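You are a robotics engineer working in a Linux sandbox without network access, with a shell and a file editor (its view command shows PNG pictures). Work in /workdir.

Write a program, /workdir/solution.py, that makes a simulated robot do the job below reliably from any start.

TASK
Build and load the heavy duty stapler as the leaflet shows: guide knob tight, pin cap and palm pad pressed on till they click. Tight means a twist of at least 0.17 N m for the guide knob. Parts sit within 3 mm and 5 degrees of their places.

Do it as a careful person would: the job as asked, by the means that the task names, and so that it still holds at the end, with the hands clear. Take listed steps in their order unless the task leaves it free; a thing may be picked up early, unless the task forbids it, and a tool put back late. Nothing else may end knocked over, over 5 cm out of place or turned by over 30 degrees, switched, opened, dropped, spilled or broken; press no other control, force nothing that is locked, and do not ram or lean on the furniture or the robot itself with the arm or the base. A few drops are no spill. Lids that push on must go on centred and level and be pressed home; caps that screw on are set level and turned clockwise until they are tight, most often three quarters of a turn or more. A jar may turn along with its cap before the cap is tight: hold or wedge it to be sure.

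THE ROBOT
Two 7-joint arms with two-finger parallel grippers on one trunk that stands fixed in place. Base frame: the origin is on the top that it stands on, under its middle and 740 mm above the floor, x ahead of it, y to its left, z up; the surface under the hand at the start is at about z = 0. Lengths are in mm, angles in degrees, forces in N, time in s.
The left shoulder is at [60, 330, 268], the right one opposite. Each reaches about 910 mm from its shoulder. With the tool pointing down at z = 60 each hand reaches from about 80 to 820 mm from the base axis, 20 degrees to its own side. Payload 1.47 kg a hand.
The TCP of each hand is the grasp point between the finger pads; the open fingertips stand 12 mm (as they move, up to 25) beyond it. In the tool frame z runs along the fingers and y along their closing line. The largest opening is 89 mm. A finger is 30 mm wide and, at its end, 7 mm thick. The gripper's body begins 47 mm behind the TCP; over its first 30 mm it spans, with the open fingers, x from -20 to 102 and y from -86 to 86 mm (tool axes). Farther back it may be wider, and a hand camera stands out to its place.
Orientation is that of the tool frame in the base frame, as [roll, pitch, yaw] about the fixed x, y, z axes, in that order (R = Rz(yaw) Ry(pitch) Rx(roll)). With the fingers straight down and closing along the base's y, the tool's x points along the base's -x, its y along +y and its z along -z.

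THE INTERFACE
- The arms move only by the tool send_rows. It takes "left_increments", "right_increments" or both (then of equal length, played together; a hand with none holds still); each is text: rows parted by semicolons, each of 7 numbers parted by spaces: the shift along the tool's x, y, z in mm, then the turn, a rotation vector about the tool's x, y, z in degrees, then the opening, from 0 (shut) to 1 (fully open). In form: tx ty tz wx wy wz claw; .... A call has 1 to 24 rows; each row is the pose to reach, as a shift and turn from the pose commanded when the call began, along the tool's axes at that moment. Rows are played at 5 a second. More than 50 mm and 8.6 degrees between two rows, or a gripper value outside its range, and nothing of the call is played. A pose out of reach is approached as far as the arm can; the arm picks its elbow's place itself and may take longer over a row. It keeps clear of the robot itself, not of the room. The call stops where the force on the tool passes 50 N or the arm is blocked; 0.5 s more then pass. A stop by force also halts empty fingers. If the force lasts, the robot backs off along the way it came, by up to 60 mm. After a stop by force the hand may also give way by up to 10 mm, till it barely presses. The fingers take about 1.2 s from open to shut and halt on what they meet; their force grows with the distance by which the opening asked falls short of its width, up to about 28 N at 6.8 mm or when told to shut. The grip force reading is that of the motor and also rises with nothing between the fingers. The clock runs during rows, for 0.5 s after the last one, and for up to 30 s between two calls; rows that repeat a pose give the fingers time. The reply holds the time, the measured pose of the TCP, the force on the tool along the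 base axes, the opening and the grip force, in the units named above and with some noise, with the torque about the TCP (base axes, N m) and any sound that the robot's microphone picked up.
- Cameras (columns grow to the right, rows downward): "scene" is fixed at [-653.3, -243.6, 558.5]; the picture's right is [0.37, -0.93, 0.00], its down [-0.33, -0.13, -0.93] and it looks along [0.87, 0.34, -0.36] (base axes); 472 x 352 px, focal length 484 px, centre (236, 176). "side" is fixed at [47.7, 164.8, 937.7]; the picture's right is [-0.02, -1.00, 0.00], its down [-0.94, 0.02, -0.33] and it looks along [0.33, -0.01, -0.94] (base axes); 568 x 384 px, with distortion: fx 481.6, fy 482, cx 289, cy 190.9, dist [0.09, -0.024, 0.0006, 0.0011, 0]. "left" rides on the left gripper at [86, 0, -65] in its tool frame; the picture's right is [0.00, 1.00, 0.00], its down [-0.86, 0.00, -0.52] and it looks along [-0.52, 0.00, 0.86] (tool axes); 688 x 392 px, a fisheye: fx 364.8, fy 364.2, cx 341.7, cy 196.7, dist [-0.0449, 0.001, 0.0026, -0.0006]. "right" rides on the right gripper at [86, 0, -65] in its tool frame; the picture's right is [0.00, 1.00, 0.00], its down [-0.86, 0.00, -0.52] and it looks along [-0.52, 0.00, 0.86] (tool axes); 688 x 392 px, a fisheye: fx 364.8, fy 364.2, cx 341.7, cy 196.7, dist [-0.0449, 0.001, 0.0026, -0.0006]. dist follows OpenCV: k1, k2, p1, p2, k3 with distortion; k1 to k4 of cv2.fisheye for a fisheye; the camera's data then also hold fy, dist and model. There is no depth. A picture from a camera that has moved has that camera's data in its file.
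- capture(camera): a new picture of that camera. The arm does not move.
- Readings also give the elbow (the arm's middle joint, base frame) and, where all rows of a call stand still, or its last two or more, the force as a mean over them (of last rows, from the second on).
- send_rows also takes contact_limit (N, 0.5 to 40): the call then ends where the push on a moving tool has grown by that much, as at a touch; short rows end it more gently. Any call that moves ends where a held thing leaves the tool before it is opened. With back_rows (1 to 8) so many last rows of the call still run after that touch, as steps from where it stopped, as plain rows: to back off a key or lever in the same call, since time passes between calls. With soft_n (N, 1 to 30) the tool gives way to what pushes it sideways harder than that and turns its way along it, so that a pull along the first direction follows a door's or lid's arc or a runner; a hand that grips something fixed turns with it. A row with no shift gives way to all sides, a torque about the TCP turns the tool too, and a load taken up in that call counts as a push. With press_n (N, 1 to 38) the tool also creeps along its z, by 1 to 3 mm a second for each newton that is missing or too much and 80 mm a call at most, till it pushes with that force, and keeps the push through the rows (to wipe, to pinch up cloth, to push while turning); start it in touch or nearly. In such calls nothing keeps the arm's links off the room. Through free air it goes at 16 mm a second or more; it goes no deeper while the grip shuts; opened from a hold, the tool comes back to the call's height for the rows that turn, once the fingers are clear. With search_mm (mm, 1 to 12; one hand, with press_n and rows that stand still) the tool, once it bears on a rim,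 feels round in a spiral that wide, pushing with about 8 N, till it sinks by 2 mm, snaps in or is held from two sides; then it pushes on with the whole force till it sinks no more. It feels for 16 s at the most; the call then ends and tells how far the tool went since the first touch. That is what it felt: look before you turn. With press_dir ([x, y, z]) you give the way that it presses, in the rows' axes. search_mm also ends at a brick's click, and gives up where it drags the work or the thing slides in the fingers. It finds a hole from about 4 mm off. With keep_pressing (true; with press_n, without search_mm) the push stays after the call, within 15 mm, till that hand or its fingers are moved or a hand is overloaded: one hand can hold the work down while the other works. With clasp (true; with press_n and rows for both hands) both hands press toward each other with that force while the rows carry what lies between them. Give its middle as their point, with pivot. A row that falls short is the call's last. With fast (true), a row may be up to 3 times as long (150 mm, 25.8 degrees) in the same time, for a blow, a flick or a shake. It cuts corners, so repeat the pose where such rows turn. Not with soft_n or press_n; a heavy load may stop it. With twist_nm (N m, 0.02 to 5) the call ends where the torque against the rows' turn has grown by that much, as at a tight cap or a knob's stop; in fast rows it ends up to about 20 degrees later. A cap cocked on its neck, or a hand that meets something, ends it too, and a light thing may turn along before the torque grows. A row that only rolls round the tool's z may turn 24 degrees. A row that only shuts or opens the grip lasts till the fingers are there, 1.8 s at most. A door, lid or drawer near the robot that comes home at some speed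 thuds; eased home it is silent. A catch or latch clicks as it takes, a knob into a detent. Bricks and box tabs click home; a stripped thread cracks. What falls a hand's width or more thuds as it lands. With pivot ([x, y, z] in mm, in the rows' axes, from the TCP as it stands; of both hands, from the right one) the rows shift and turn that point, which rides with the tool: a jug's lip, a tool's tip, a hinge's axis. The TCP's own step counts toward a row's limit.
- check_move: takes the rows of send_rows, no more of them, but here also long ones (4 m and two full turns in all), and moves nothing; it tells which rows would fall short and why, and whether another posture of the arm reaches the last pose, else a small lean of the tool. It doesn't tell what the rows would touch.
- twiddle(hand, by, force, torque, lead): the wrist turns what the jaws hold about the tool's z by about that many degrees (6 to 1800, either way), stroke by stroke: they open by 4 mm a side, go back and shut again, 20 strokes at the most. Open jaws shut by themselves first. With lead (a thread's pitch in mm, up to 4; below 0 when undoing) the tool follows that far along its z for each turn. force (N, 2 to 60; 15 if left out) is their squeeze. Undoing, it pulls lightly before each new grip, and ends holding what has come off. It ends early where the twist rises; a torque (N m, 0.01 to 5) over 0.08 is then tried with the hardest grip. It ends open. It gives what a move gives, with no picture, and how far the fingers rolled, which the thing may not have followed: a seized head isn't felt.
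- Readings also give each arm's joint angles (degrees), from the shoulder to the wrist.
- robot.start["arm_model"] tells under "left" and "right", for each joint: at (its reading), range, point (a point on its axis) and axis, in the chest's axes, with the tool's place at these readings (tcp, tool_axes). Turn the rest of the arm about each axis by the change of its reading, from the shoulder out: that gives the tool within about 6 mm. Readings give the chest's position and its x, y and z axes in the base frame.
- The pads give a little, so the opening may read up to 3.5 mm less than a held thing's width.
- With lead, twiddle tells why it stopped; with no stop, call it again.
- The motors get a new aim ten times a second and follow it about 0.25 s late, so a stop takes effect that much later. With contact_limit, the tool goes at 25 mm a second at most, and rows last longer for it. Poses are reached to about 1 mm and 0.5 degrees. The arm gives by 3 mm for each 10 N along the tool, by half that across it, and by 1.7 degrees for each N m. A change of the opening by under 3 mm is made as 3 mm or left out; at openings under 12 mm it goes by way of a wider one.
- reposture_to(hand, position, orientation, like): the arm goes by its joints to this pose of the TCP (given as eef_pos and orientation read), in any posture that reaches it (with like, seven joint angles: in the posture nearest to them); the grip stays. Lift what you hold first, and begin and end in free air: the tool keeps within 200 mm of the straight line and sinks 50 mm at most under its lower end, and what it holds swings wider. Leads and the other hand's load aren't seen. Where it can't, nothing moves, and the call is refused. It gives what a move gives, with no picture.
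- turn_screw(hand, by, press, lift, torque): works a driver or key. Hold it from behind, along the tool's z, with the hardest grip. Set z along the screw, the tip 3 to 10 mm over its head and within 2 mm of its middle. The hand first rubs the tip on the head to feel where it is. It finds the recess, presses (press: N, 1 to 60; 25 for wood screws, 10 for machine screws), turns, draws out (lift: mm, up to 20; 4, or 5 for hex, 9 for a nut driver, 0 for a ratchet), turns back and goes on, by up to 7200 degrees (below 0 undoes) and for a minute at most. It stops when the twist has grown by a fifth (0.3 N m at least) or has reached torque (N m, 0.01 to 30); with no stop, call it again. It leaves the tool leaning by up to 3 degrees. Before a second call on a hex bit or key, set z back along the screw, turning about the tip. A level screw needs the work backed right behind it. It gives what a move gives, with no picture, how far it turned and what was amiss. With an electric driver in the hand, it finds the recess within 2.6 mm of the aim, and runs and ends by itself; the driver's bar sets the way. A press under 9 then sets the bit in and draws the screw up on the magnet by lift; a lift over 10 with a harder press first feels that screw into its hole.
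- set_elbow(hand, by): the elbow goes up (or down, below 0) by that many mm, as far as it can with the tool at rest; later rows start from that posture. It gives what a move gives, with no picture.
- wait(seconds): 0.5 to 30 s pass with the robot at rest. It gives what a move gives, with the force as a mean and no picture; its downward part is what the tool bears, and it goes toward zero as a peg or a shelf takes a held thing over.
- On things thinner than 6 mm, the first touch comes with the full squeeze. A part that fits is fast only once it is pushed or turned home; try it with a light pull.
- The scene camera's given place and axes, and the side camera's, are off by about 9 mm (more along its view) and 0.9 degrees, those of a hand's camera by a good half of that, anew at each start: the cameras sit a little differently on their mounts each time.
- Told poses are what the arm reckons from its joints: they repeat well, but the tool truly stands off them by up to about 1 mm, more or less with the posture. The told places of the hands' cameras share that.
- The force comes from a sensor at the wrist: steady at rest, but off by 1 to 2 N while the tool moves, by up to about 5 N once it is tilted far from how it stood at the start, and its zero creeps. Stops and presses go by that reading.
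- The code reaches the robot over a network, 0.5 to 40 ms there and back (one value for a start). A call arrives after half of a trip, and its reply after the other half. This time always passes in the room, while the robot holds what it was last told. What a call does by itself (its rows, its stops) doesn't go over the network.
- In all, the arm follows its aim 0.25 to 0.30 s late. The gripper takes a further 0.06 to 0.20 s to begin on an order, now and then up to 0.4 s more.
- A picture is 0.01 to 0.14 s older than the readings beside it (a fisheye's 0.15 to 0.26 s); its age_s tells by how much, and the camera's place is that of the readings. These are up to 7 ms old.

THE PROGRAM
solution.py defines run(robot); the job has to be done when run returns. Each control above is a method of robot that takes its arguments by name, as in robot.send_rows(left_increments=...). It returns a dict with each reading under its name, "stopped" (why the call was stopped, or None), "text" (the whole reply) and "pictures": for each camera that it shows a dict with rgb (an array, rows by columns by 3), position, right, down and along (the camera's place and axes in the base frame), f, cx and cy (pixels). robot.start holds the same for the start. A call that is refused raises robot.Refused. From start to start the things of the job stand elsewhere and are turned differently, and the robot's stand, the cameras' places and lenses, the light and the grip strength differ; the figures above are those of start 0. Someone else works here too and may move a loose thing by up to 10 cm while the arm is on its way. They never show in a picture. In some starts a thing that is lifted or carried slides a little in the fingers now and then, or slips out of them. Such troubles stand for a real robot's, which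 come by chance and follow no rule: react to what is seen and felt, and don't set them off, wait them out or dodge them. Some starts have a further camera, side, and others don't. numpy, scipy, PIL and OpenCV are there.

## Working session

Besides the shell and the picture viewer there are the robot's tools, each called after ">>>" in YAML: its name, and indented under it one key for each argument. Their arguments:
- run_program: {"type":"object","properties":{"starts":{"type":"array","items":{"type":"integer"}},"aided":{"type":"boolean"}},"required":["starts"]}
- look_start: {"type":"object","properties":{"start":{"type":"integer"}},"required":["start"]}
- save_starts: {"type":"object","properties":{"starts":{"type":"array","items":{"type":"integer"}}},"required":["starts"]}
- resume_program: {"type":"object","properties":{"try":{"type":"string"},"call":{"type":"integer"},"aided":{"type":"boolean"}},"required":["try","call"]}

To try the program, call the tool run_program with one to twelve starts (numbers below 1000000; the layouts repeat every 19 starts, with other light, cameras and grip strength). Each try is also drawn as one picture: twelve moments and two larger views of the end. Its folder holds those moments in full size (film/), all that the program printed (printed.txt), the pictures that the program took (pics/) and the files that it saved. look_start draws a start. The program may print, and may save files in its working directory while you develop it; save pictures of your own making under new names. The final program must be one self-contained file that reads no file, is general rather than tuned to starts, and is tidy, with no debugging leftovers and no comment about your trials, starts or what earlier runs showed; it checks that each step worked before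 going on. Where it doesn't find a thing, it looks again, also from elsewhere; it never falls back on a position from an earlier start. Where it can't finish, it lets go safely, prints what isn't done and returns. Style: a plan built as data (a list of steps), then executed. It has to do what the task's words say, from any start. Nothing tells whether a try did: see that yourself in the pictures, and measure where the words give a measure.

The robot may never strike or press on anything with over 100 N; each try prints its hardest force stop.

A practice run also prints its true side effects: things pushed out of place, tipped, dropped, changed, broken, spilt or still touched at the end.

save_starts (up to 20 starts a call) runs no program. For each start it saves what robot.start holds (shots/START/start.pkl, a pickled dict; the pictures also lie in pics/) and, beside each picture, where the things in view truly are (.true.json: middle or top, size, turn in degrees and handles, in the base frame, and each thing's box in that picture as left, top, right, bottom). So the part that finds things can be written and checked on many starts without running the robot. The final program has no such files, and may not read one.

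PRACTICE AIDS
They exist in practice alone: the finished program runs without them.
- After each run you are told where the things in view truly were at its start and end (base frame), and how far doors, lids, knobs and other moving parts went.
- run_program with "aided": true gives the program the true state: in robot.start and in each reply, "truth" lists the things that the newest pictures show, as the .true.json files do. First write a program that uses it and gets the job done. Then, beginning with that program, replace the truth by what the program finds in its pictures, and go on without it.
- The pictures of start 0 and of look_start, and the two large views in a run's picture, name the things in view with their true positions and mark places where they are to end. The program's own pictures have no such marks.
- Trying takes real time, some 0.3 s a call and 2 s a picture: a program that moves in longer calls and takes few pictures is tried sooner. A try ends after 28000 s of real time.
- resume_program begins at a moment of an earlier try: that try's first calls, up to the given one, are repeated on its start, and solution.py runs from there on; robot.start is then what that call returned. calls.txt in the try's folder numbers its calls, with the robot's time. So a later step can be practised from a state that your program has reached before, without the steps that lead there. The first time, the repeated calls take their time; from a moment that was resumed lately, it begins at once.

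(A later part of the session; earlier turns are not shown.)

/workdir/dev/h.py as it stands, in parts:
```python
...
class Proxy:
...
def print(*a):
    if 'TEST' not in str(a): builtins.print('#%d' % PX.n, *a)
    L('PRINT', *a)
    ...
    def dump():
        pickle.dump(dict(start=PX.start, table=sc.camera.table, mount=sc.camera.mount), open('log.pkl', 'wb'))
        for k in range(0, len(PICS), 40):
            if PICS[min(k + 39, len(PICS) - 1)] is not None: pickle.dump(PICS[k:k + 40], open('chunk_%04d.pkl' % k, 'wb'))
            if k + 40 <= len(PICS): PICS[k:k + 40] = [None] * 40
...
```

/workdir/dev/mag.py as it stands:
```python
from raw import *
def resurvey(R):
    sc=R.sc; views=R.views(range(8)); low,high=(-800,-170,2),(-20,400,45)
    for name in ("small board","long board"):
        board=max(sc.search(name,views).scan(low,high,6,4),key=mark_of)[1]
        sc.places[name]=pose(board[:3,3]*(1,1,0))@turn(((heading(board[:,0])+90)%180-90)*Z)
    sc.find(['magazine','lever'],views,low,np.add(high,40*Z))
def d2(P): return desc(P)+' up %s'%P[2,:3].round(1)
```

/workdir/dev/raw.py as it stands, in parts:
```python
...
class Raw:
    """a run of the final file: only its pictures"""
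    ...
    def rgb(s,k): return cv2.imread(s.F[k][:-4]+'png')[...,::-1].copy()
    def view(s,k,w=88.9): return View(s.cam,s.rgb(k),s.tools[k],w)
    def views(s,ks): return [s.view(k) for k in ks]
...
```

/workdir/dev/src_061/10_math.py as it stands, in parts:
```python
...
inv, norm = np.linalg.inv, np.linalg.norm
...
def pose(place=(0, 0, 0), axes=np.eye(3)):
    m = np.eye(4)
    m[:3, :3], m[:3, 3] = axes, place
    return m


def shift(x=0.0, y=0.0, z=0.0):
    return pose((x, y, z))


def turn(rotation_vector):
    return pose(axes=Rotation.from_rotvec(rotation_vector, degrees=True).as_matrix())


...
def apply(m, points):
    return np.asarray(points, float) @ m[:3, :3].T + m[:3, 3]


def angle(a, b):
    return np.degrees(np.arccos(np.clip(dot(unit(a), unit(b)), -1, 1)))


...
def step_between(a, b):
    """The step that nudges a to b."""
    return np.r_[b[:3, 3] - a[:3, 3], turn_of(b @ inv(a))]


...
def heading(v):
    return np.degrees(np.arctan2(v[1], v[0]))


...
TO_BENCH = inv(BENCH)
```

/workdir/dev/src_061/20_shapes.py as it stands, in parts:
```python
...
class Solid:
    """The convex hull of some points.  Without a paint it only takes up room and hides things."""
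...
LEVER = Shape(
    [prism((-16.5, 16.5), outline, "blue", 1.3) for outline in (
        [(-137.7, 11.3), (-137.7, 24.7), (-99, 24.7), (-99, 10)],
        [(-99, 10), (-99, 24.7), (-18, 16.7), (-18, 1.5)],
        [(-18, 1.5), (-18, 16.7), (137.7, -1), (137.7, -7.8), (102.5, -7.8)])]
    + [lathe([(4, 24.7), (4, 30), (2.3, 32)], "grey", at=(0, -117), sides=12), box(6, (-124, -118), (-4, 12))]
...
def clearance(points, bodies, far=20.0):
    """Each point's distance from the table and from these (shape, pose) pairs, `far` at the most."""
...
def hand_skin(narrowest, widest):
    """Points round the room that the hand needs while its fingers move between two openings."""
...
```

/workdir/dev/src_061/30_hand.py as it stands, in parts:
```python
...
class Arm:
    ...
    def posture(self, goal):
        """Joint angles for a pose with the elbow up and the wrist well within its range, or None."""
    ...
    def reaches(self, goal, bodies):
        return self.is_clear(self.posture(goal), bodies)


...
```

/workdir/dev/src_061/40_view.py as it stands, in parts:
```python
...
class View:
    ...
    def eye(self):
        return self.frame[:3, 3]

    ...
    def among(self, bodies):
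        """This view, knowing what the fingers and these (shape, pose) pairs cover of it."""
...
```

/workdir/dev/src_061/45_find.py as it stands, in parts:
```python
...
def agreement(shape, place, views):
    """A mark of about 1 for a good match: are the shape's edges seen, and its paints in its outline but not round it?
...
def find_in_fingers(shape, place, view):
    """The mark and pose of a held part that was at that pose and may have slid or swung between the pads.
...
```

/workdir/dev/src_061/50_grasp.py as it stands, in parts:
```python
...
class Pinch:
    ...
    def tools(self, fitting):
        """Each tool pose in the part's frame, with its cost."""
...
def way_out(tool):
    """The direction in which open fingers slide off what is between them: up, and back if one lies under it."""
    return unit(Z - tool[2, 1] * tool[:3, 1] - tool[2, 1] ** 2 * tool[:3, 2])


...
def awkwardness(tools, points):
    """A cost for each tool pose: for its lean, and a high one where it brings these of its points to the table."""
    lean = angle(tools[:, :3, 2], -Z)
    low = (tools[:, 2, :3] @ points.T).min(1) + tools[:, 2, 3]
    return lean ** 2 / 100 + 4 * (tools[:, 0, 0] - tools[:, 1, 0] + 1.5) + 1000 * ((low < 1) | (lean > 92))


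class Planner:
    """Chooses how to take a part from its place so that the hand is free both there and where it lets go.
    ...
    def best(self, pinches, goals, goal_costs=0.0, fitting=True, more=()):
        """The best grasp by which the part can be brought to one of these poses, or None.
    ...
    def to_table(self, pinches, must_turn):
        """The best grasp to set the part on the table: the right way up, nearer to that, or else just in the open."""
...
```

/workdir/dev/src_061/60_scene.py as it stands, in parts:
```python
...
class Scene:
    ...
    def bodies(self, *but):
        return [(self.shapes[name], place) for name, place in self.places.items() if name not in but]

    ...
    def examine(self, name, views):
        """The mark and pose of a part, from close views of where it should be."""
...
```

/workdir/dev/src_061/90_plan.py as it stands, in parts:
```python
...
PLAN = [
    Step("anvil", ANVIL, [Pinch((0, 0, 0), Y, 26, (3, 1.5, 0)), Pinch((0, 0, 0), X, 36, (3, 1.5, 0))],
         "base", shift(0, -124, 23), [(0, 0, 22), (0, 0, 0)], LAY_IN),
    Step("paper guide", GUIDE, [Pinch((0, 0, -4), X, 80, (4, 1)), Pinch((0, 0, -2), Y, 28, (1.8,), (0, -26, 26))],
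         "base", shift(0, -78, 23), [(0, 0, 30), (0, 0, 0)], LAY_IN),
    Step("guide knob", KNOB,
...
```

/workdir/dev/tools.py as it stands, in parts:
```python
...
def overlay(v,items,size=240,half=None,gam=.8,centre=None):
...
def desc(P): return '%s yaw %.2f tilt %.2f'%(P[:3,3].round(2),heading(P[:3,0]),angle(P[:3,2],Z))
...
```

View /workdir/runs/061_start281315/film.png

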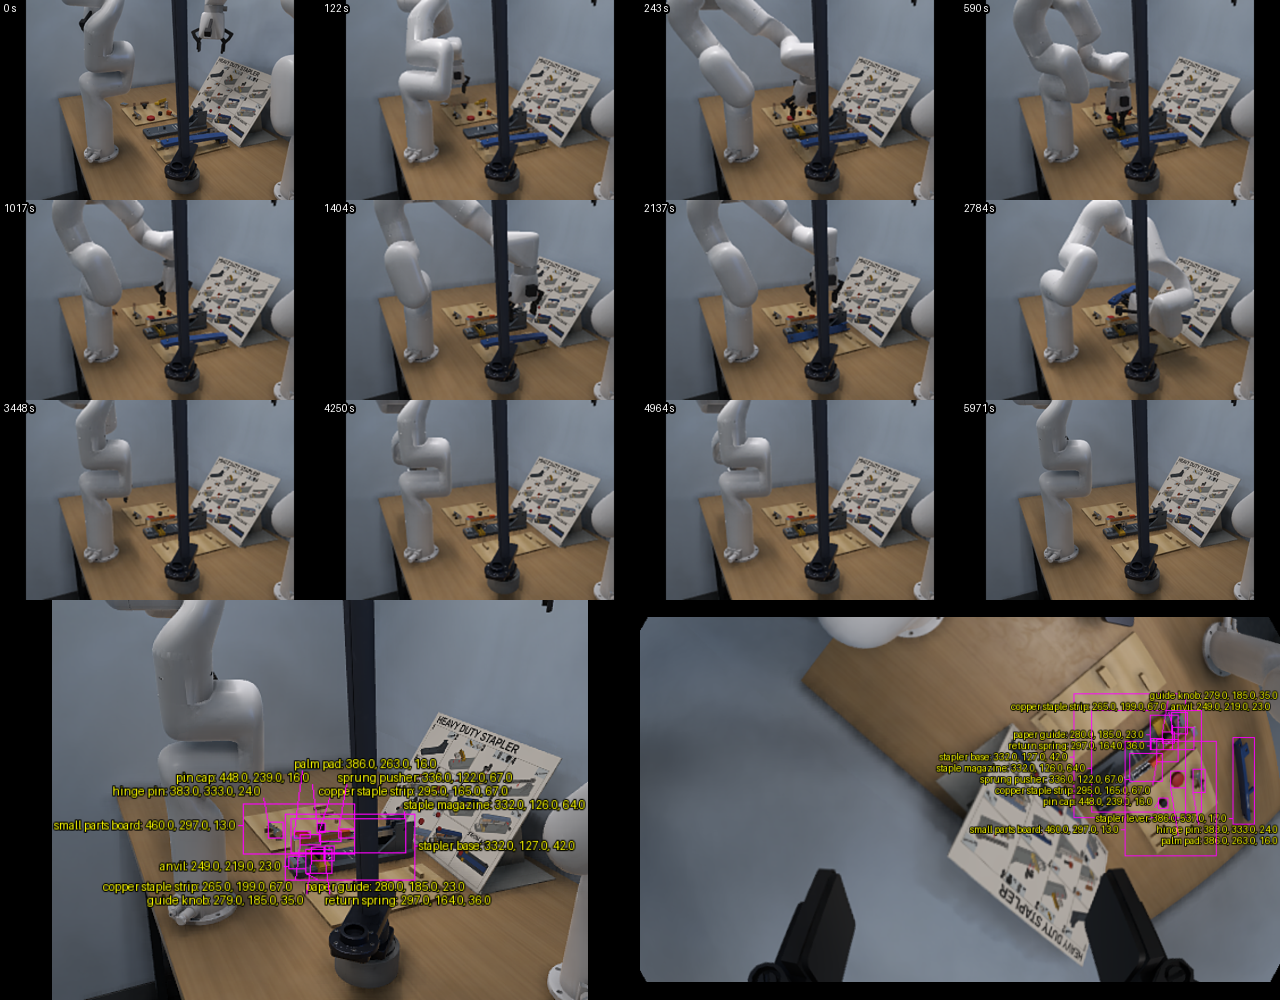

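```bash
cd /workdir && dev/py <<'E'
from mag import *
R=Raw('061_281315'); b=R.sc.places['base']; print(desc(b),len(R.F))
for k,(c,t) in enumerate(zip(R.calls,R.tools)):
    q=inv(b)@t; l=angle(t[:3,2],-Z)
    if k>90 and (l>29 or (abs(abs(heading(t[:3,0]))-90)<8 and t[2,3]<200)): print(k,c,q[:3,3].round(0),'l%.0f'%l,'x',q[:3,0].round(1),'y',q[:3,1].round(1))
E
```

```text
[-324.06  144.32   -0.  ] yaw -2.72 tilt 0.00 665
99 821 [  1. -95. 130.] l0 x [-0.  1.  0.] y [ 1.  0. -0.]
107 874 [ -1. -49. 131.] l1 x [-0.  1.  0.] y [1. 0. 0.]
115 931 [  0.  -6. 126.] l0 x [-0.  1.  0.] y [1. 0. 0.]
137 1058 [179.  -3. 107.] l0 x [-0.1  1.  -0. ] y [1.  0.1 0. ]
239 1571 [-337. -260.   86.] l41 x [-0.6  0.5 -0.6] y [ 0.8  0.6 -0.1]
247 1616 [ 28. -54. 144.] l91 x [ 0.2 -1.   0.1] y [-0.   0.1  1. ]
293 1843 [ 29. -55. 143.] l91 x [ 0.2 -1.   0.1] y [-0.   0.1  1. ]
331 2037 [ 28. -52. 141.] l91 x [ 0.2 -1.   0.1] y [0.  0.1 1. ]
376 2264 [ 28. -52. 141.] l91 x [ 0.2 -1.   0.1] y [0.  0.1 1. ]
414 2457 [ 27. -53. 144.] l91 x [ 0.2 -1.   0.1] y [-0.   0.1  1. ]
459 2682 [ 27. -51. 143.] l91 x [ 0.2 -1.   0.1] y [-0.   0.1  1. ]
497 2879 [ 28. -53. 141.] l91 x [ 0.2 -1.   0.1] y [0.  0.1 1. ]
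543 3108 [ 27. -52. 143.] l91 x [ 0.2 -1.   0.1] y [-0.   0.1  1. ]
581 3301 [ 28. -51. 144.] l91 x [ 0.2 -1.   0.1] y [-0.   0.1  1. ]
626 3524 [ 27. -51. 143.] l91 x [ 0.2 -1.   0.1] y [-0.   0.1  1. ]
664 3720 [ 27. -51. 144.] l91 x [ 0.2 -1.   0.1] y [0.  0.1 1. ]
```

```bash
cd /workdir && cat > dev/lev.py <<'E'
from mag import *
R=Raw('061_281315'); sc=R.sc; b=sc.places['base']
for s in PLAN[:8]: sc.places[s.name]=sc.places[s.on]@s.home
sc.places['long board']=TO_BENCH@shift(223,32,0)@turn(-135*Z); sc.places['small board']=TO_BENCH@shift(460,297,0)@turn(-135*Z)
P0=b@shift(z=42)@STEP['lever'].home
KS=[247,293,331,376,414,459,497,543,581,626,664]
E
dev/py <<'E'
from lev import *
I=[]
for k in KS[:4]:
    v=R.view(k,14).among(sc.bodies()); m,P=find_in_fingers(LEVER,P0,v); a=agreement(LEVER,P,[v]); l=agreement.last.copy(); a0=agreement(LEVER,P0,[v])
    print(k,'%.2f'%m,l,step_between(P0,P),'%.2f'%a0,agreement.last)
    im=overlay(v,[(LEVER,P0),(LEVER,P)],size=688,half=344,centre=(344,196))[148:540]; I.append(im)
cv2.imwrite('/workdir/pics/lev281.png',np.vstack([np.hstack(I[:2]),np.hstack([I[2],R.rgb(246)])])[...,::-1])
E
sed -n '1,200p' src/40_view.py
```

```text
247 0.07 [0.05 0.   0.  ] [ 0.15  0.01 -0.   -0.    0.   -0.  ] 0.07 [0.05 0.   0.  ]
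293 0.06 [0.04 0.   0.  ] [-0.35 -0.02  0.   -0.01 -0.    0.  ] 0.06 [0.04 0.   0.  ]
331 -0.23 [0.01 0.   0.35] [ 1.35  0.03 -0.   -0.01 -0.    0.  ] -0.26 [0.01 0.   0.38]
376 0.15 [0.1 0.  0. ] [ 0.48 -0.   -0.01 -0.03 -0.    0.  ] 0.14 [0.1 0.  0. ]
# ---------------------------------------------------------------- pictures

def tones_of(rgb):
    """For each pixel, the logarithms of red over green, of green over blue, and of green."""
    level = np.log(cv2.GaussianBlur(rgb.astype(np.float32), (0, 0), 1.0) + 4)
    return level @ np.float32([[1, -1, 0], [0, 1, -1], [0, 1, 0]]).T


# A pixel has a paint as far as each weighted sum of its tones, less the table's, has gone from one bound to the other.
PAINTS = {
    "grey": [((0.55, 0.83, 0), -0.08, -0.2), ((0, 1, 0), -0.7, -0.5)],
    "black": [((0.3, 0.5, 1), -0.5, -0.9), ((1, 0, 0), 0.2, 0.1), ((0, 1, 0), 0.4, 0.2), ((0, 1, 0), -0.7, -0.5)],
    "blue": [((0, 1, 0), -0.42, -0.6)],
    "yellow": [((-3, 1, 0), 0.12, 0.3), ((0, 1, 0), 0.2, 0.4)],
    "copper": [((1, -0.3, 0), 0.03, 0.08), ((1, 0, 0), 0.02, 0.08), ((1, -0.4, 0), 0.32, 0.22)],
    "orange": [((1, -0.4, 0), 0.17, 0.3), ((1, -1, 0), 0.85, 0.65)],
    "red": [((1, -1, 0), 0.5, 0.75), ((1, 0, 0), 0.3, 0.45)],
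    "board": [((1, -0.5, 0), 0.0, -0.03), ((0, 1, 0), -0.2, -0.1)],
}
PAINTS["steel"] = PAINTS["grey"]
LOOK_ALIKES = [{"grey", "steel", "black"}, {"copper", "orange"}, {"orange", "red"}]


class Camera:
    """A hand camera: its pose in the tool frame and the table's tones, both found as the job goes on."""

    def __init__(self, picture, tool):
        axes = Rotation.from_matrix(np.c_[picture["right"], picture["down"], picture["along"]]).as_matrix()
        self.mount = self.told = inv(tool) @ TO_BENCH @ pose(picture["position"], axes)
        self.focal = np.array([picture["f"], picture["fy"]])
        self.centre = np.array([picture["cx"], picture["cy"]])
        self.distortion = np.r_[picture["dist"][::-1], 1]
        self.size = np.array(picture["rgb"].shape[1::-1])
        self.table = np.zeros(2, np.float32)
        spots = (np.dstack(np.meshgrid(*[np.arange(0, n, 2) for n in self.size])) + 0.01 - self.centre) / self.focal
        thetas = np.linspace(0, 1.6, 200)
        theta = np.interp(norm(spots, axis=2), thetas * np.polyval(self.distortion, thetas ** 2), thetas)
        self.rays = np.float32(np.dstack([unit(spots) * np.sin(theta)[..., None], np.cos(theta)]))

    def project(self, points):
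        off_axis = np.hypot(points[..., 0], points[..., 1]) + 1e-9
        theta = np.arctan2(off_axis, points[..., 2])
        scale = theta * np.polyval(self.distortion, np.minimum(theta, 1.6) ** 2) / off_axis
        return self.centre + self.focal * points[..., :2] * scale[..., None]


class View:
    """A picture, with the pose and opening that the hand had."""

    def __init__(self, camera, rgb, tool, opening):
        self.camera, self.rgb, self.tool, self.opening = camera, rgb, tool, opening
        self.fingers = fingers(round(opening, 1))
        level = cv2.GaussianBlur(rgb.astype(np.float32), (0, 0), 0.7)
        channels = level @ np.float32([[1, 1, 1], [3.5, -3.5, 0], [1.5, 1.5, -3]]).T / 3
        self.slopes = [cv2.Sobel(channels, -1, 1 - k, k, scale=1 / 8) for k in (0, 1)]
        self.grain = np.median(norm(self.slopes[0][::3, ::3], axis=2))
        self.paints, self.patches, self.taken = {}, {}, {}
        self.known_edges = np.zeros(rgb.shape[:2], np.uint8)
        self.depth = np.full(camera.rays.shape[:2], np.inf, np.float32)

    @property
    def frame(self):
        return self.tool @ self.camera.mount

    @property
    def eye(self):
        return self.frame[:3, 3]

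    def project(self, points):
        return self.camera.project(apply(inv(self.frame), points))

    def painted(self, paint):
        """For each pixel, from -1 to 1: how surely it has that paint."""
        if paint not in self.paints:
            tones = tones_of(self.rgb)
            tones[..., :2] -= self.camera.table
            some = tones[::4, ::4].reshape(-1, 3)
            tones[..., 2] -= np.median(some[np.argsort(norm(some[:, :2], axis=1))[:len(some) // 3], 2])
            self.paints[paint] = np.float16(2 * np.prod([np.clip((tones @ np.float32(weights) - a) / (b - a), 0, 1)
                                                         for weights, a, b in PAINTS[paint]], axis=0) - 1)
        return self.paints[paint]

    def draw(self, shape, place):
        """For each solid in view: its paint, a window of the picture at half size, and its depths there."""
        back = inv(place) @ self.frame
        for solid in shape.solids:
            pixels = self.project(apply(place, solid.frame)) / 2
            low, high = np.int32(np.clip([pixels.min(0) - 1, pixels.max(0) + 2], 0, self.camera.size // 2))
            if np.all(low < high):
                window = np.s_[low[1]:high[1], low[0]:high[0]]
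                rays = self.camera.rays[window] @ np.float32(back[:3, :3].T)
                yield solid.paint, window, solid.depths(back[:3, 3], rays)

    def strokes(self, shape, place):
        """The ends, in the picture, of short lines along the shape's edges."""
        points, tangents = shape.outline(apply(inv(place), self.eye))[:2]
        ends = points[:, None] + 0.6 * shape.spacing * np.reshape(SIDES, (2, 1)) * tangents[:, None]
        return np.int32(self.project(apply(place, ends)).round())

    def among(self, bodies):
        """This view, knowing what the fingers and these (shape, pose) pairs cover of it."""
        view = copy.copy(self)
        view.known_edges, layers = self.known_edges.copy(), defaultdict(self.depth.copy)
        for shape, place in [(self.fingers, self.tool), *bodies]:
            key = id(shape), (inv(place) @ self.frame).tobytes()
            if key not in self.patches:
                self.patches[key] = list(self.draw(shape, place)), list(self.strokes(shape, place))
            patches, strokes = self.patches[key]
            cv2.polylines(view.known_edges, strokes, False, 1, 3)
            for paint, window, depths in patches:
                layers[paint][window] = np.minimum(layers[paint][window], depths + 12 * (paint == "board"))
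        depth = np.min(list(layers.values()), axis=0)
        view.depth = cv2.erode(depth, None)
        view.taken = {paint: cv2.dilate(np.uint8(layer < depth + 1), None) > 0 for paint, layer in layers.items()}
        return view

    def sees(self, points):
        """Which points are in sight, and their columns and rows."""
        pixels = np.int32(self.project(points).round())
        inside = np.clip(pixels, 4, self.camera.size - 5)
        columns, rows = inside.T
        near = norm(points - self.eye, axis=1) < self.depth[rows // 2, columns // 2] + 4
        return np.all(pixels == inside, axis=1) & near, columns, rows

    @cached_property
    def busy(self):
        """For each pixel, 1 if it lies among sharp edges that no known body accounts for, and -1 if not."""
        slope = np.hypot(*(slope[..., 0] for slope in self.slopes))
        edges = (slope > 2 + 1.5 * np.median(slope)) & (cv2.dilate(self.known_edges, None) == 0)
        disc = cv2.getStructuringElement(cv2.MORPH_ELLIPSE, (31, 31))
        return 2 * np.float32(cv2.morphologyEx(np.uint8(edges), cv2.MORPH_CLOSE, disc)) - 1

    def votes(self, points, paint, by_edges=False):
        """How surely each point is in front of that paint, and whether the view can tell.

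        In front of a known body of like paint it can only tell by strange edges.
        """
        seen, columns, rows = self.sees(points)
        values = np.float32(self.painted(paint)[rows, columns])
        for other, mask in self.taken.items():
            alike = other == paint or any({other, paint} <= paints for paints in LOOK_ALIKES)
            if alike and by_edges:
                values = np.where(mask[rows // 2, columns // 2], self.busy[rows, columns], values)
            elif alike or other is None:
                seen &= ~mask[rows // 2, columns // 2]
        return values * seen, seen

    def stripes(self, shape, place):
        """For each of the shape's striped spots that is in sight, from 0 to 1: how clearly it shows stripes."""
        eye, rows = apply(inv(place), self.eye), shape.stripes
        rows = rows[(dot(rows[:, 3:6], unit(eye - rows[:, :3])) > 0.3) & self.sees(apply(place, rows[:, :3]))[0]]
        lines = self.project(apply(place, rows[:, None, :3] + np.arange(-3, 4)[:, None] * rows[:, None, 6:]))
        along = unit(lines[:, -1:] - lines[:, :1])
        slopes = np.dstack([ndimage.map_coordinates(slope[..., 0], (lines[..., 1], lines[..., 0]), order=1)
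                            for slope in self.slopes])
        across, beside = dot(slopes, along), dot(slopes, along[..., ::-1] * (1, -1))
        power = np.maximum(np.minimum(across.max(1), -across.min(1)) - np.abs(beside).mean(1) - 0.7 * self.grain, 0)
        return power / (power + 4)

    def edge_geometry(self, points, tangents):
        """For edge samples: pixel, normal in the picture, and pixels moved along it for each mm."""
        pixels = self.project(points)
        along = unit(self.project(points + 0.1 * tangents) - pixels)
        normals = along[..., ::-1] * (1, -1)
        across = unit(np.cross(points - self.eye, tangents))
        rate = dot(self.project(points + 0.1 * across) - pixels, normals) / 0.1
        return pixels, normals, across * rate[..., None]

    def match_edges(self, shape, place, spread):
        """Look for the shape's edges within about `spread` pixels of where they should be."""
        points, tangents, lengths, contour = shape.outline(apply(inv(place), self.eye))
        points, tangents = apply(place, points), tangents @ place[:3, :3].T
        seen, columns, rows = self.sees(points)
        lengths = lengths * np.where(self.known_edges[rows, columns], 0.15, 1)
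        if seen.sum() < 4:
            return None
        pixels, normals, rates = self.edge_geometry(points[seen], tangents[seen])
        along = normals[:, ::-1] * (1, -1)
        offsets = np.arange(-round(5 * spread) - 2, round(5 * spread) + 3) / 2
        lines = np.vstack([(pixels + k * along)[:, None] + offsets[:, None] * normals[:, None] for k in (-1.5, 0, 1.5)])
        dx, dy = (cv2.remap(slope, np.float32(lines), None, cv2.INTER_LINEAR).reshape(3, len(pixels), -1, 3).mean(0)
                  for slope in self.slopes)
        across, beside = (norm(dx * d[:, :1, None] + dy * d[:, 1:, None], axis=2) for d in (normals, along))
        before, here, after = across[:, :-2], across[:, 1:-1], across[:, 2:]
        power = np.maximum(here - 1.5 * beside[:, 1:-1] - 0.7 * self.grain, 0) * (here > before) * (here >= after)
        found = offsets[1:-1] + 0.25 * np.clip((after - before) / np.maximum(2 * here - before - after, 1e-6), -1, 1)
        strength = power / (power + 4)
        best = np.arange(len(found)), np.argmax(strength * np.exp(-0.5 * (found / spread) ** 2), axis=1)
        foreshortening = norm(np.cross(unit(points[seen] - self.eye), tangents[seen]), axis=1)
        return Matches(points[seen], rates, found[best], strength[best], lengths[seen] * foreshortening, contour[seen])


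@dataclass
class Matches:
    points: np.ndarray
    rates: np.ndarray
    offsets: np.ndarray
    strengths: np.ndarray
    lengths: np.ndarray
    contour: np.ndarray
```

View /workdir/pics/lev281.png

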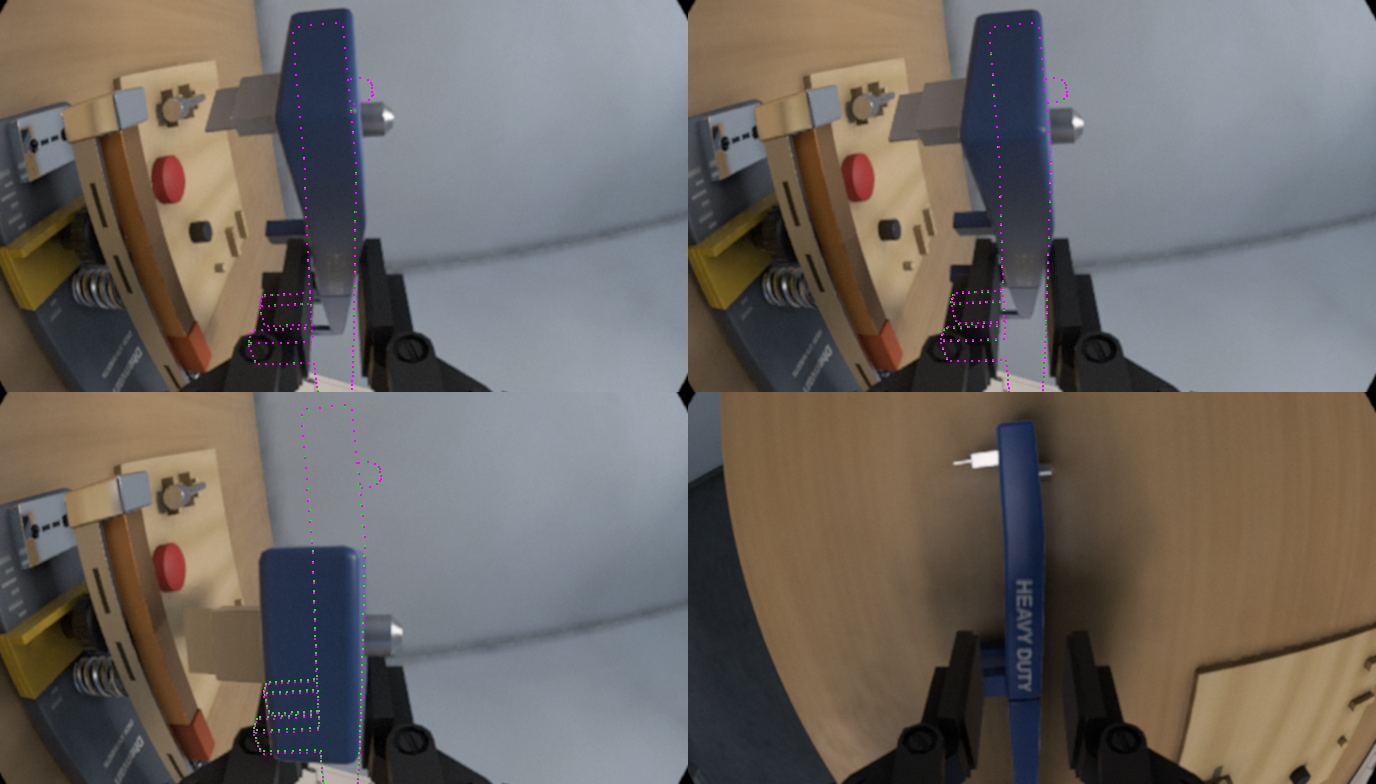

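```bash
cd /workdir && dev/py <<'E'
from lev import *
V=R.views(range(240,246))
T=TO_BENCH@shift(386,537,17)
print([v.eye.round() for v in V]); print(R.tools[246].round(1))
mid=np.mean([v.eye for v in V],0)*(1,1,0)+(60,0,17)
sc.places['lever']=pose(mid)@turn(90*Y)
m,P=sc.examine('lever',V); print(m,P.round(2)); sc.places['lever']=P
pickle.dump(P,open('/tmp/levP.pkl','wb'))
st=STEP['lever']; goals=(b@st.home)[None]
pl=Planner(sc.hand.arm,LEVER,P,sc.bodies('lever'),[])
for p in st.pinches[4:8]:
    g=pl.best([p],goals); print(p.point,p.ahead,g and (g.cost,g.tool.round(1)))
    if not g and p.point[1]==17:
        for tool,c in p.tools(True):
            t=goals[0]@tool; hull=Solid(hand_skin(p.width,p.width)).corners
            a=awkwardness(np.array([P@tool,t]),hull)
            if a.max()<1000:
                pts=apply(t,hand_skin(p.width,p.width+6)); pts=np.vstack([pts+k*way_out(t) for k in (0,15,35)])
                print('  ',tool[:3,3],tool[:3,0].round(1),{n:round(c,1) for n in sc.places if n!='lever' and (c:=clearance(pts,[(sc.shapes[n],sc.places[n])]).min())<1},sc.hand.arm.posture(t),sc.hand.arm.reaches(t,pl.bodies))
g=pl.to_table(st.pinches,False); print(g and (g.cost,g.width,g.tool.round(1),g.goal.round(1)))
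E
python3 - <<'E'
L=[l.strip() for l in open('/workdir/runs/061_start281315/calls.txt')]
C=[i for i,l in enumerate(L) if 'capture' in l]
for k in (137,239,240,246,247): print(k,L[C[k]-3:C[k]+7])
E
```

```text
[array([-644., -170.,  157.]), array([-644.,  -50.,  157.]), array([-689., -109.,  131.]), array([-794., -171.,  157.]), array([-729., -110.,  176.]), array([-795.,  -49.,  156.])]
[[  -1.     0.1   -0.2 -689.8]
 [   0.1    1.     0.   -98.3]
 [   0.2   -0.    -1.    80.8]
 [   0.     0.     0.     1. ]]
0.23730744310995697 [[  -0.      1.      0.03 -503.5 ]
 [  -0.     -0.03    1.   -125.67]
 [   1.      0.      0.     16.47]
 [   0.      0.      0.      1.  ]]
(0, 17, 5.5) [-1. -0. -0.] None
   [19.71  9.86  6.21] [ 0.3  0.9 -0.1] {'robot': np.float64(-3.4), 'magazine': np.float64(0.5), 'pusher': np.float64(-0.7)} [ 83.07  26.71   0.96 144.71 -73.65  90.87  76.53] True
   [23.47  8.5   6.35] [ 0.3  0.9 -0.1] {'robot': np.float64(-7.4), 'pusher': np.float64(-0.3)} [ 83.83  26.77   0.93 144.52 -72.93  91.    76.43] True
   [27.22  7.14  6.49] [ 0.3  0.9 -0.1] {'robot': np.float64(-11.4), 'pusher': np.float64(-0.4)} [ 84.57  26.84   0.91 144.31 -72.22  91.14  76.33] True
   [20.65 13.38  5.86] [ 0.2  1.  -0.1] {'robot': np.float64(-5.6), 'magazine': np.float64(0.5), 'pusher': np.float64(-0.1)} [ 81.15  31.23   0.94 136.21 -66.13  94.59  73.11] True
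   [24.59 12.69  5.93] [ 0.2  1.  -0.1] {'robot': np.float64(-7.9), 'pusher': np.float64(0.3)} [ 81.79  31.37   0.91 135.89 -65.53  94.77  73.  ] True
   [28.53 11.99  6.  ] [ 0.2  1.  -0.1] {'robot': np.float64(-10.2), 'pusher': np.float64(0.0)} [ 82.29  31.5    1.01 135.56 -64.98  95.02  72.9 ] True
   [20.97 17.    5.5 ] [-0.   1.  -0.1] {'magazine': np.float64(-0.6), 'pusher': np.float64(1.0)} [ 78.57  35.93   0.98 127.44 -59.56  99.11  70.31] True
   [24.97 17.    5.5 ] [-0.   1.  -0.1] {'magazine': np.float64(0.9), 'pusher': np.float64(1.0)} [ 79.12  36.13   0.94 127.01 -59.07  99.33  70.18] True
   [28.97 17.    5.5 ] [-0.   1.  -0.1] {'pusher': np.float64(1.0)} [ 79.67  36.34   0.91 126.56 -58.6   99.57  70.04] True
   [20.65 20.62  5.14] [-0.2  1.  -0.1] {'magazine': np.float64(-0.7)} [ 75.67  40.75   0.89 118.46 -53.7  104.17  68.11] True
   [24.59 21.31  5.07] [-0.2  1.  -0.1] {'magazine': np.float64(0.7)} [ 76.04  41.02   0.96 117.89 -53.35 104.5   67.99] True
   [28.53 22.01  5.  ] [-0.2  1.  -0.1] {} [ 76.53  41.3    0.9  117.32 -52.97 104.77  67.83] True
   [19.71 24.14  4.79] [-0.3  0.9 -0.1] {'magazine': np.float64(-0.3), 'pusher': np.float64(0.8)} [ 72.29  45.66   0.95 109.28 -48.47 109.78  66.61] True
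   [23.47 25.5   4.65] [-0.3  0.9 -0.1] {'magazine': np.float64(-1.0)} [ 72.68  46.01   0.93 108.59 -48.19 110.12  66.44] True
   [27.22 26.86  4.51] [-0.3  0.9 -0.1] {'magazine': np.float64(0.5)} [ 73.08  46.36   0.89 107.88 -47.91 110.45  66.26] True
   [19.71  9.86  6.21] [-0.3 -0.9  0.1] {'robot': np.float64(-3.4), 'magazine': np.float64(0.7), 'pusher': np.float64(-0.6)} [  85.06   26.67   -0.97  144.77  -73.26   90.09 -103.7 ] True
   [23.47  8.5   6.35] [-0.3 -0.9  0.1] {'robot': np.float64(-7.4), 'pusher': np.float64(-0.5)} [  85.75   26.73   -0.94  144.57  -72.55   90.24 -103.8 ] True
   [27.22  7.14  6.49] [-0.3 -0.9  0.1] {'robot': np.float64(-11.4), 'pusher': np.float64(-0.4)} [  86.44   26.79   -0.91  144.36  -71.85   90.4  -103.9 ] True
   [20.65 13.38  5.86] [-0.2 -1.   0.1] {'robot': np.float64(-5.6), 'magazine': np.float64(0.6), 'pusher': np.float64(0.5)} [  83.11   31.19   -1.01  136.29  -65.64   93.74 -107.24] True
   [24.59 12.69  5.93] [-0.2 -1.   0.1] {'robot': np.float64(-7.9), 'pusher': np.float64(0.7)} [  83.7    31.32   -0.99  135.97  -65.06   93.94 -107.35] True
   [28.53 11.99  6.  ] [-0.2 -1.   0.1] {'robot': np.float64(-10.2), 'pusher': np.float64(0.0)} [  84.29   31.45   -0.97  135.65  -64.48   94.15 -107.47] True
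   [20.97 17.    5.5 ] [ 0.  -1.   0.1] {'magazine': np.float64(-0.6), 'pusher': np.float64(1.0)} [  80.41   35.88   -0.89  127.54  -59.     98.25 -110.14] True
   [24.97 17.    5.5 ] [ 0.  -1.   0.1] {'magazine': np.float64(0.9), 'pusher': np.float64(1.0)} [  81.04   36.08   -1.01  127.11  -58.49   98.45 -110.3 ] True
   [28.97 17.    5.5 ] [ 0.  -1.   0.1] {'pusher': np.float64(1.0)} [  81.53   36.29   -1.    126.66  -58.03   98.71 -110.43] True
   [20.65 20.62  5.14] [ 0.2 -1.   0.1] {'magazine': np.float64(-0.3)} None False
   [24.59 21.31  5.07] [ 0.2 -1.   0.1] {'magazine': np.float64(0.7)} None False
   [28.53 22.01  5.  ] [ 0.2 -1.   0.1] {} None False
   [19.71 24.14  4.79] [ 0.3 -0.9  0.1] {'magazine': np.float64(-0.6), 'pusher': np.float64(0.8)} None False
   [23.47 25.5   4.65] [ 0.3 -0.9  0.1] {'magazine': np.float64(-1.0)} None False
   [27.22 26.86  4.51] [ 0.3 -0.9  0.1] {'magazine': np.float64(0.5)} None False
(0, 17, 5.5) [1. 0. 0.] None
(0, -55, 12.7) [-1. -0. -0.] (np.float64(107.82498927308656), array([[  0.2,   0. ,  -1. ,  28.5],
       [ -1. ,   0.1,  -0.2, -50. ],
       [  0.1,   1. ,   0. ,  12.2],
       [  0. ,   0. ,   0. ,   1. ]]))
(0, -55, 12.7) [1. 0. 0.] None
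(np.float64(181.47384268182634), 12, array([[ -0. ,   0. ,  -1. ,  10.9],
       [  0. ,   1. ,   0. , -27. ],
       [  1. ,   0. ,  -0. , -21. ],
       [  0. ,   0. ,   0. ,   1. ]]), array([[   0. ,    0.7,   -0.7, -640. ],
       [  -0. ,    0.7,    0.7, -110. ],
       [   1. ,    0. ,    0. ,   16.5],
       [   0. ,    0. ,    0. ,    1. ]]))
137 ['995 1459.1 s wait', '996 1460.9 s send_rows', '997 1461.9 s wait', '998 1461.9 s capture', '999 1464.3 s send_rows', '1000 1465.7 s send_rows', '1001 1467.7 s send_rows', '1002 1470.8 s send_rows', '1003 1471.8 s send_rows', '1004 1473.8 s reposture_to']
239 ['1499 2303.7 s wait', '1500 2305.3 s send_rows', '1501 2306.3 s wait', '1502 2306.3 s capture', '1503 2308.7 s send_rows', '1504 2310.1 s send_rows', '1505 2312.0 s send_rows', '1506 2317.9 s send_rows', '1507 2323.4 s send_rows', '1508 2324.5 s send_rows']
240 ['1516 2339.5 s send_rows', '1517 2341.2 s send_rows', '1518 2342.2 s wait', '1519 2342.2 s capture', '1520 2345.2 s send_rows', '1521 2346.2 s wait', '1522 2346.2 s capture', '1523 2349.4 s send_rows', '1524 2350.4 s wait', '1525 2350.5 s capture']
246 ['1535 2378.4 s send_rows', '1536 2381.0 s send_rows', '1537 2382.0 s wait', '1538 2382.0 s capture', '1539 2384.4 s send_rows', '1540 2385.6 s send_rows', '1541 2387.6 s send_rows', '1542 2393.4 s send_rows', '1543 2398.8 s send_rows', '1544 2400.9 s send_rows']
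247 ['1543 2398.8 s send_rows', '1544 2400.9 s send_rows', '1545 2402.0 s wait', '1546 2402.0 s capture', '1547 2405.4 s send_rows', '1548 2411.2 s send_rows', '1549 2416.6 s send_rows', '1550 2418.5 s send_rows', '1551 2419.6 s wait', '1552 2422.2 s send_rows']
```

```bash
cd /workdir && grep -H -A4 "grasp c[0-9]* w1[45]/.* *>f[0-9]* l-\?\(8[5-9]\|9[0-9]\)" runs/04[3-9]*/log.txt runs/05*/log.txt 2>/dev/null | grep -v "base \|grasp None" | cut -c6-150 | head -60; f=$(ls -d runs/056_* | head -1); grep -A14 "STEP 8" $f/log.txt | cut -c1-140
```

```text
043_start3156/log.txt:#1576 t2354 p245 grasp c146 w14/28 f88 l0>f94 l-90
043_start3156/log.txt-#1590 t2389 p247 load slid 0.9 err[ 0.7  0.7 -0.5] tilt 0/0 w15.1
043_start3156/log.txt-#1592 t2395 p247 advance off [0. 0. 0.] at [ 0.7 -0.4 -0.1]
043_start3156/log.txt-#1593 t2398 p247 advance off [0. 0. 0.] at [0.6 0.  0.1]

046_start4853/log.txt:#1265 t1970 p187 grasp c149 w14/28 f185 l0>f267 l90
046_start4853/log.txt-#1273 t1995 p188 PRINT lever: it slipped out of the fingers
046_start4853/log.txt-#1304 t2031 p195 survey missing [] cpu 533
046_start4853/log.txt-#1327 t2088 p201 examine lever 0.88 [54. 67.  0.] [-642.  -105.6   16.9] err[ 0.   0.5 -0.1] tilt 90/90 

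046_start4853/log.txt:#1480 t2334 p231 grasp c157 w14/28 f185 l10>f257 l91
046_start4853/log.txt-#1494 t2370 p233 load slid 0.8 err[-0.8  0.4 -1.1] tilt 0/0 w15.2
046_start4853/log.txt-#1496 t2376 p233 advance off [0. 0. 0.] at [-0.3 -0.4 -0.5]
046_start4853/log.txt-#1497 t2378 p233 advance off [0. 0. 0.] at [-0.1 -0.2 -0.1]

046_start4931/log.txt:#1403 t2170 p210 grasp c144 w14/28 f174 l0>f267 l90
046_start4931/log.txt-#1411 t2205 p211 PRINT lever: it slipped out of the fingers
046_start4931/log.txt-#1442 t2240 p218 survey missing [] cpu 608
046_start4931/log.txt-#1463 t2288 p224 examine lever 0.90 [59. 78.  0.] [-702.6  -66.5   17.1] err[1.  0.7 0.1] tilt 173/173 

046_start4931/log.txt:#1701 t2693 p268 grasp c144 w14/28 f174 l0>f267 l90
046_start4931/log.txt-#1713 t2729 p270 load slid 1.7 err[ 1.3  0.5 -0.6] tilt 0/0 w15.2
046_start4931/log.txt-#1716 t2736 p270 advance off [0. 0. 0.] at [0.8 0.  0.6]
046_start4931/log.txt-#1717 t2739 p270 advance off [0. 0. 0.] at [-0.2  0.3  0. ]

050_start464764/log.txt:#1469 t2276 p227 grasp c149 w14/28 f185 l-10>f275 l89
050_start464764/log.txt-#1480 t2312 p229 load slid 1.5 err[ 1.2  0.2 -0.8] tilt 0/0 w15.1
050_start464764/log.txt-#1485 t2320 p230 load slid 0.7 err[ 2.3  0.9 -0.6] tilt 0/0 w15.1
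050_start464764/log.txt-#1490 t2327 p231 load slid 0.1 err[ 1.5  0.8 -1.2] tilt 0/0 w15.1
050_start464764/log.txt-#1495 t2333 p232 load slid 0.0 err[ 1.7  0.8 -0.8] tilt 0/1 w15.1

050_start464764/log.txt:#1777 t2763 p289 grasp c149 w14/28 f186 l-10>f275 l89
050_start464764/log.txt-#1788 t2796 p291 load slid 1.8 err[ 2.1  0.3 -0.2] tilt 1/0 w15.1
050_start464764/log.txt-#1793 t2804 p292 load slid 0.1 err[ 2.1  0.6 -1.2] tilt 0/1 w15.1
050_start464764/log.txt-#1798 t2810 p293 load slid 0.1 err[ 1.4  0.7 -1. ] tilt 1/0 w15.1
050_start464764/log.txt-#1803 t2816 p294 load slid 0.0 err[ 1.8  0.3 -0.9] tilt 0/0 w15.1

050_start464764/log.txt:#2059 t3215 p344 grasp c149 w14/28 f186 l-10>f275 l89
050_start464764/log.txt-#2070 t3248 p346 load slid 2.1 err[ 1.4  0.2 -0.8] tilt 0/0 w15.1
050_start464764/log.txt-#2075 t3256 p347 load slid 0.2 err[ 1.7  0.2 -0.9] tilt 0/1 w15.1
050_start464764/log.txt-#2080 t3262 p348 load slid 0.1 err[ 1.3  0.2 -0.9] tilt 0/0 w15.1
050_start464764/log.txt-#2085 t3268 p349 load slid 0.0 err[ 1.8  0.3 -1. ] tilt 0/1 w15.1

050_start464764/log.txt:#2375 t3710 p407 grasp c149 w14/28 f186 l-10>f275 l89
050_start464764/log.txt-#2386 t3743 p409 load slid 1.6 err[ 1.4  0.4 -0.5] tilt 0/0 w15.1
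050_start464764/log.txt-#2391 t3750 p410 load slid 0.7 err[ 1.6  1.3 -0.7] tilt 0/1 w15.1
050_start464764/log.txt-#2396 t3757 p411 load slid 0.0 err[ 1.8  0.3 -0.1] tilt 0/0 w15.1
050_start464764/log.txt-#2401 t3763 p412 load slid 0.1 err[ 2.3  0.9 -0.5] tilt 1/1 w15.1

050_start464764/log.txt:#2667 t4165 p462 grasp c149 w14/28 f186 l-10>f275 l89
050_start464764/log.txt-#2678 t4198 p464 load slid 1.5 err[ 1.1  0.2 -0.3] tilt 0/0 w15.1
050_start464764/log.txt-#2683 t4205 p465 load slid 0.6 err[ 2.1  0.7 -0.5] tilt 0/0 w15.1
050_start464764/log.txt-#2688 t4212 p466 load slid 0.0 err[ 1.7  1.1 -1. ] tilt 0/1 w15.1
050_start464764/log.txt-#2693 t4218 p467 load slid 0.1 err[ 1.4  0.9 -0.7] tilt 0/0 w15.1

050_start464764/log.txt:#2982 t4655 p524 grasp c149 w14/28 f187 l-10>f275 l89
050_start464764/log.txt-#2993 t4689 p526 load slid 1.5 err[ 1.7  0.1 -0.5] tilt 0/0 w15.1
050_start464764/log.txt-#2998 t4696 p527 load slid 0.6 err[ 1.9  0.9 -0.9] tilt 0/0 w15.1
050_start464764/log.txt-#3003 t4703 p528 load slid 0.1 err[ 1.5  0.6 -1.1] tilt 0/1 w15.1
050_start464764/log.txt-#3008 t4710 p529 load slid 0.0 err[ 1.6  1.1 -0.1] tilt 0/1 w15.1
#721 t1030 p87 STEP 8 lever
#790 t1110 p99 base -286.66 148.28 -0.05 yaw -4.61 err[-0.3  0.5 -0. ] tilt 0/0
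#790 t1110 p99 examine magazine 0.73 [51. 15.  0.] [-285.4  148.9   63.8] err[ 0.2  0.4 -0.2] tilt 0/0 HOME [ 1.2  0.7 -0.2] 0.6
#790 t1110 p99 examine front strip 0.77 [50. 51.  0.] [-292.6   50.9   66.6] err[ 0.1 -0.  -0.4] tilt 0/0 HOME [-0.1  0.1 -0.1] 0.4
#790 t1110 p99 examine rear strip 0.93 [55. 60.  0.] [-289.4   95.7   66.7] err[-0.2  0.2 -0.3] tilt 0/0 HOME [-0.1 -0.4 -0.1] 1.5
#790 t1110 p99 examine pusher 0.93 [50. 47.  0.] [-284.4  155.    67.1] err[0.6 0.1 0.1] tilt 0/0 HOME [ 0.7  0.1 -0.2] 0.2
#818 t1176 p105 examine lever 1.10 [65. 64.  0.] [-94.8 132.9  47.8] err[-0.  -0.  -0.2] tilt 0/0 
#818 t1176 p105 grasp c4 w33/47 f89 l0>f85 l0
#830 t1206 p107 load slid 1.5 err[ 0.4  0.  -2.2] tilt 1/0 w32.8
#833 t1214 p107 advance off [0. 0. 0.] at [ 0.3 -0.  -0.2]
#834 t1216 p107 advance off [0. 0. 0.] at [ 0.3 -0.1 -0.5]
#867 t1254 p113 base -286.57 148.18 0.27 yaw -4.51 err[-0.2  0.4  0.3] tilt 0/0
#867 t1254 p113 examine lever 1.10 [62. 84.  0.] [-286.3  146.4   88.8] err[ 0.1  0.  -0.2] tilt 0/0 HOME [ 0.4  0.8 -0.4] 0.3
#867 t1254 p113 STEP 9 hinge pin
#879 t1280 p116 examine hinge pin 0.90 [46. 65.  0.] [-456.6   35.5   23.9] err[ 0.2  0.2 -0.1] tilt 90/90 
```

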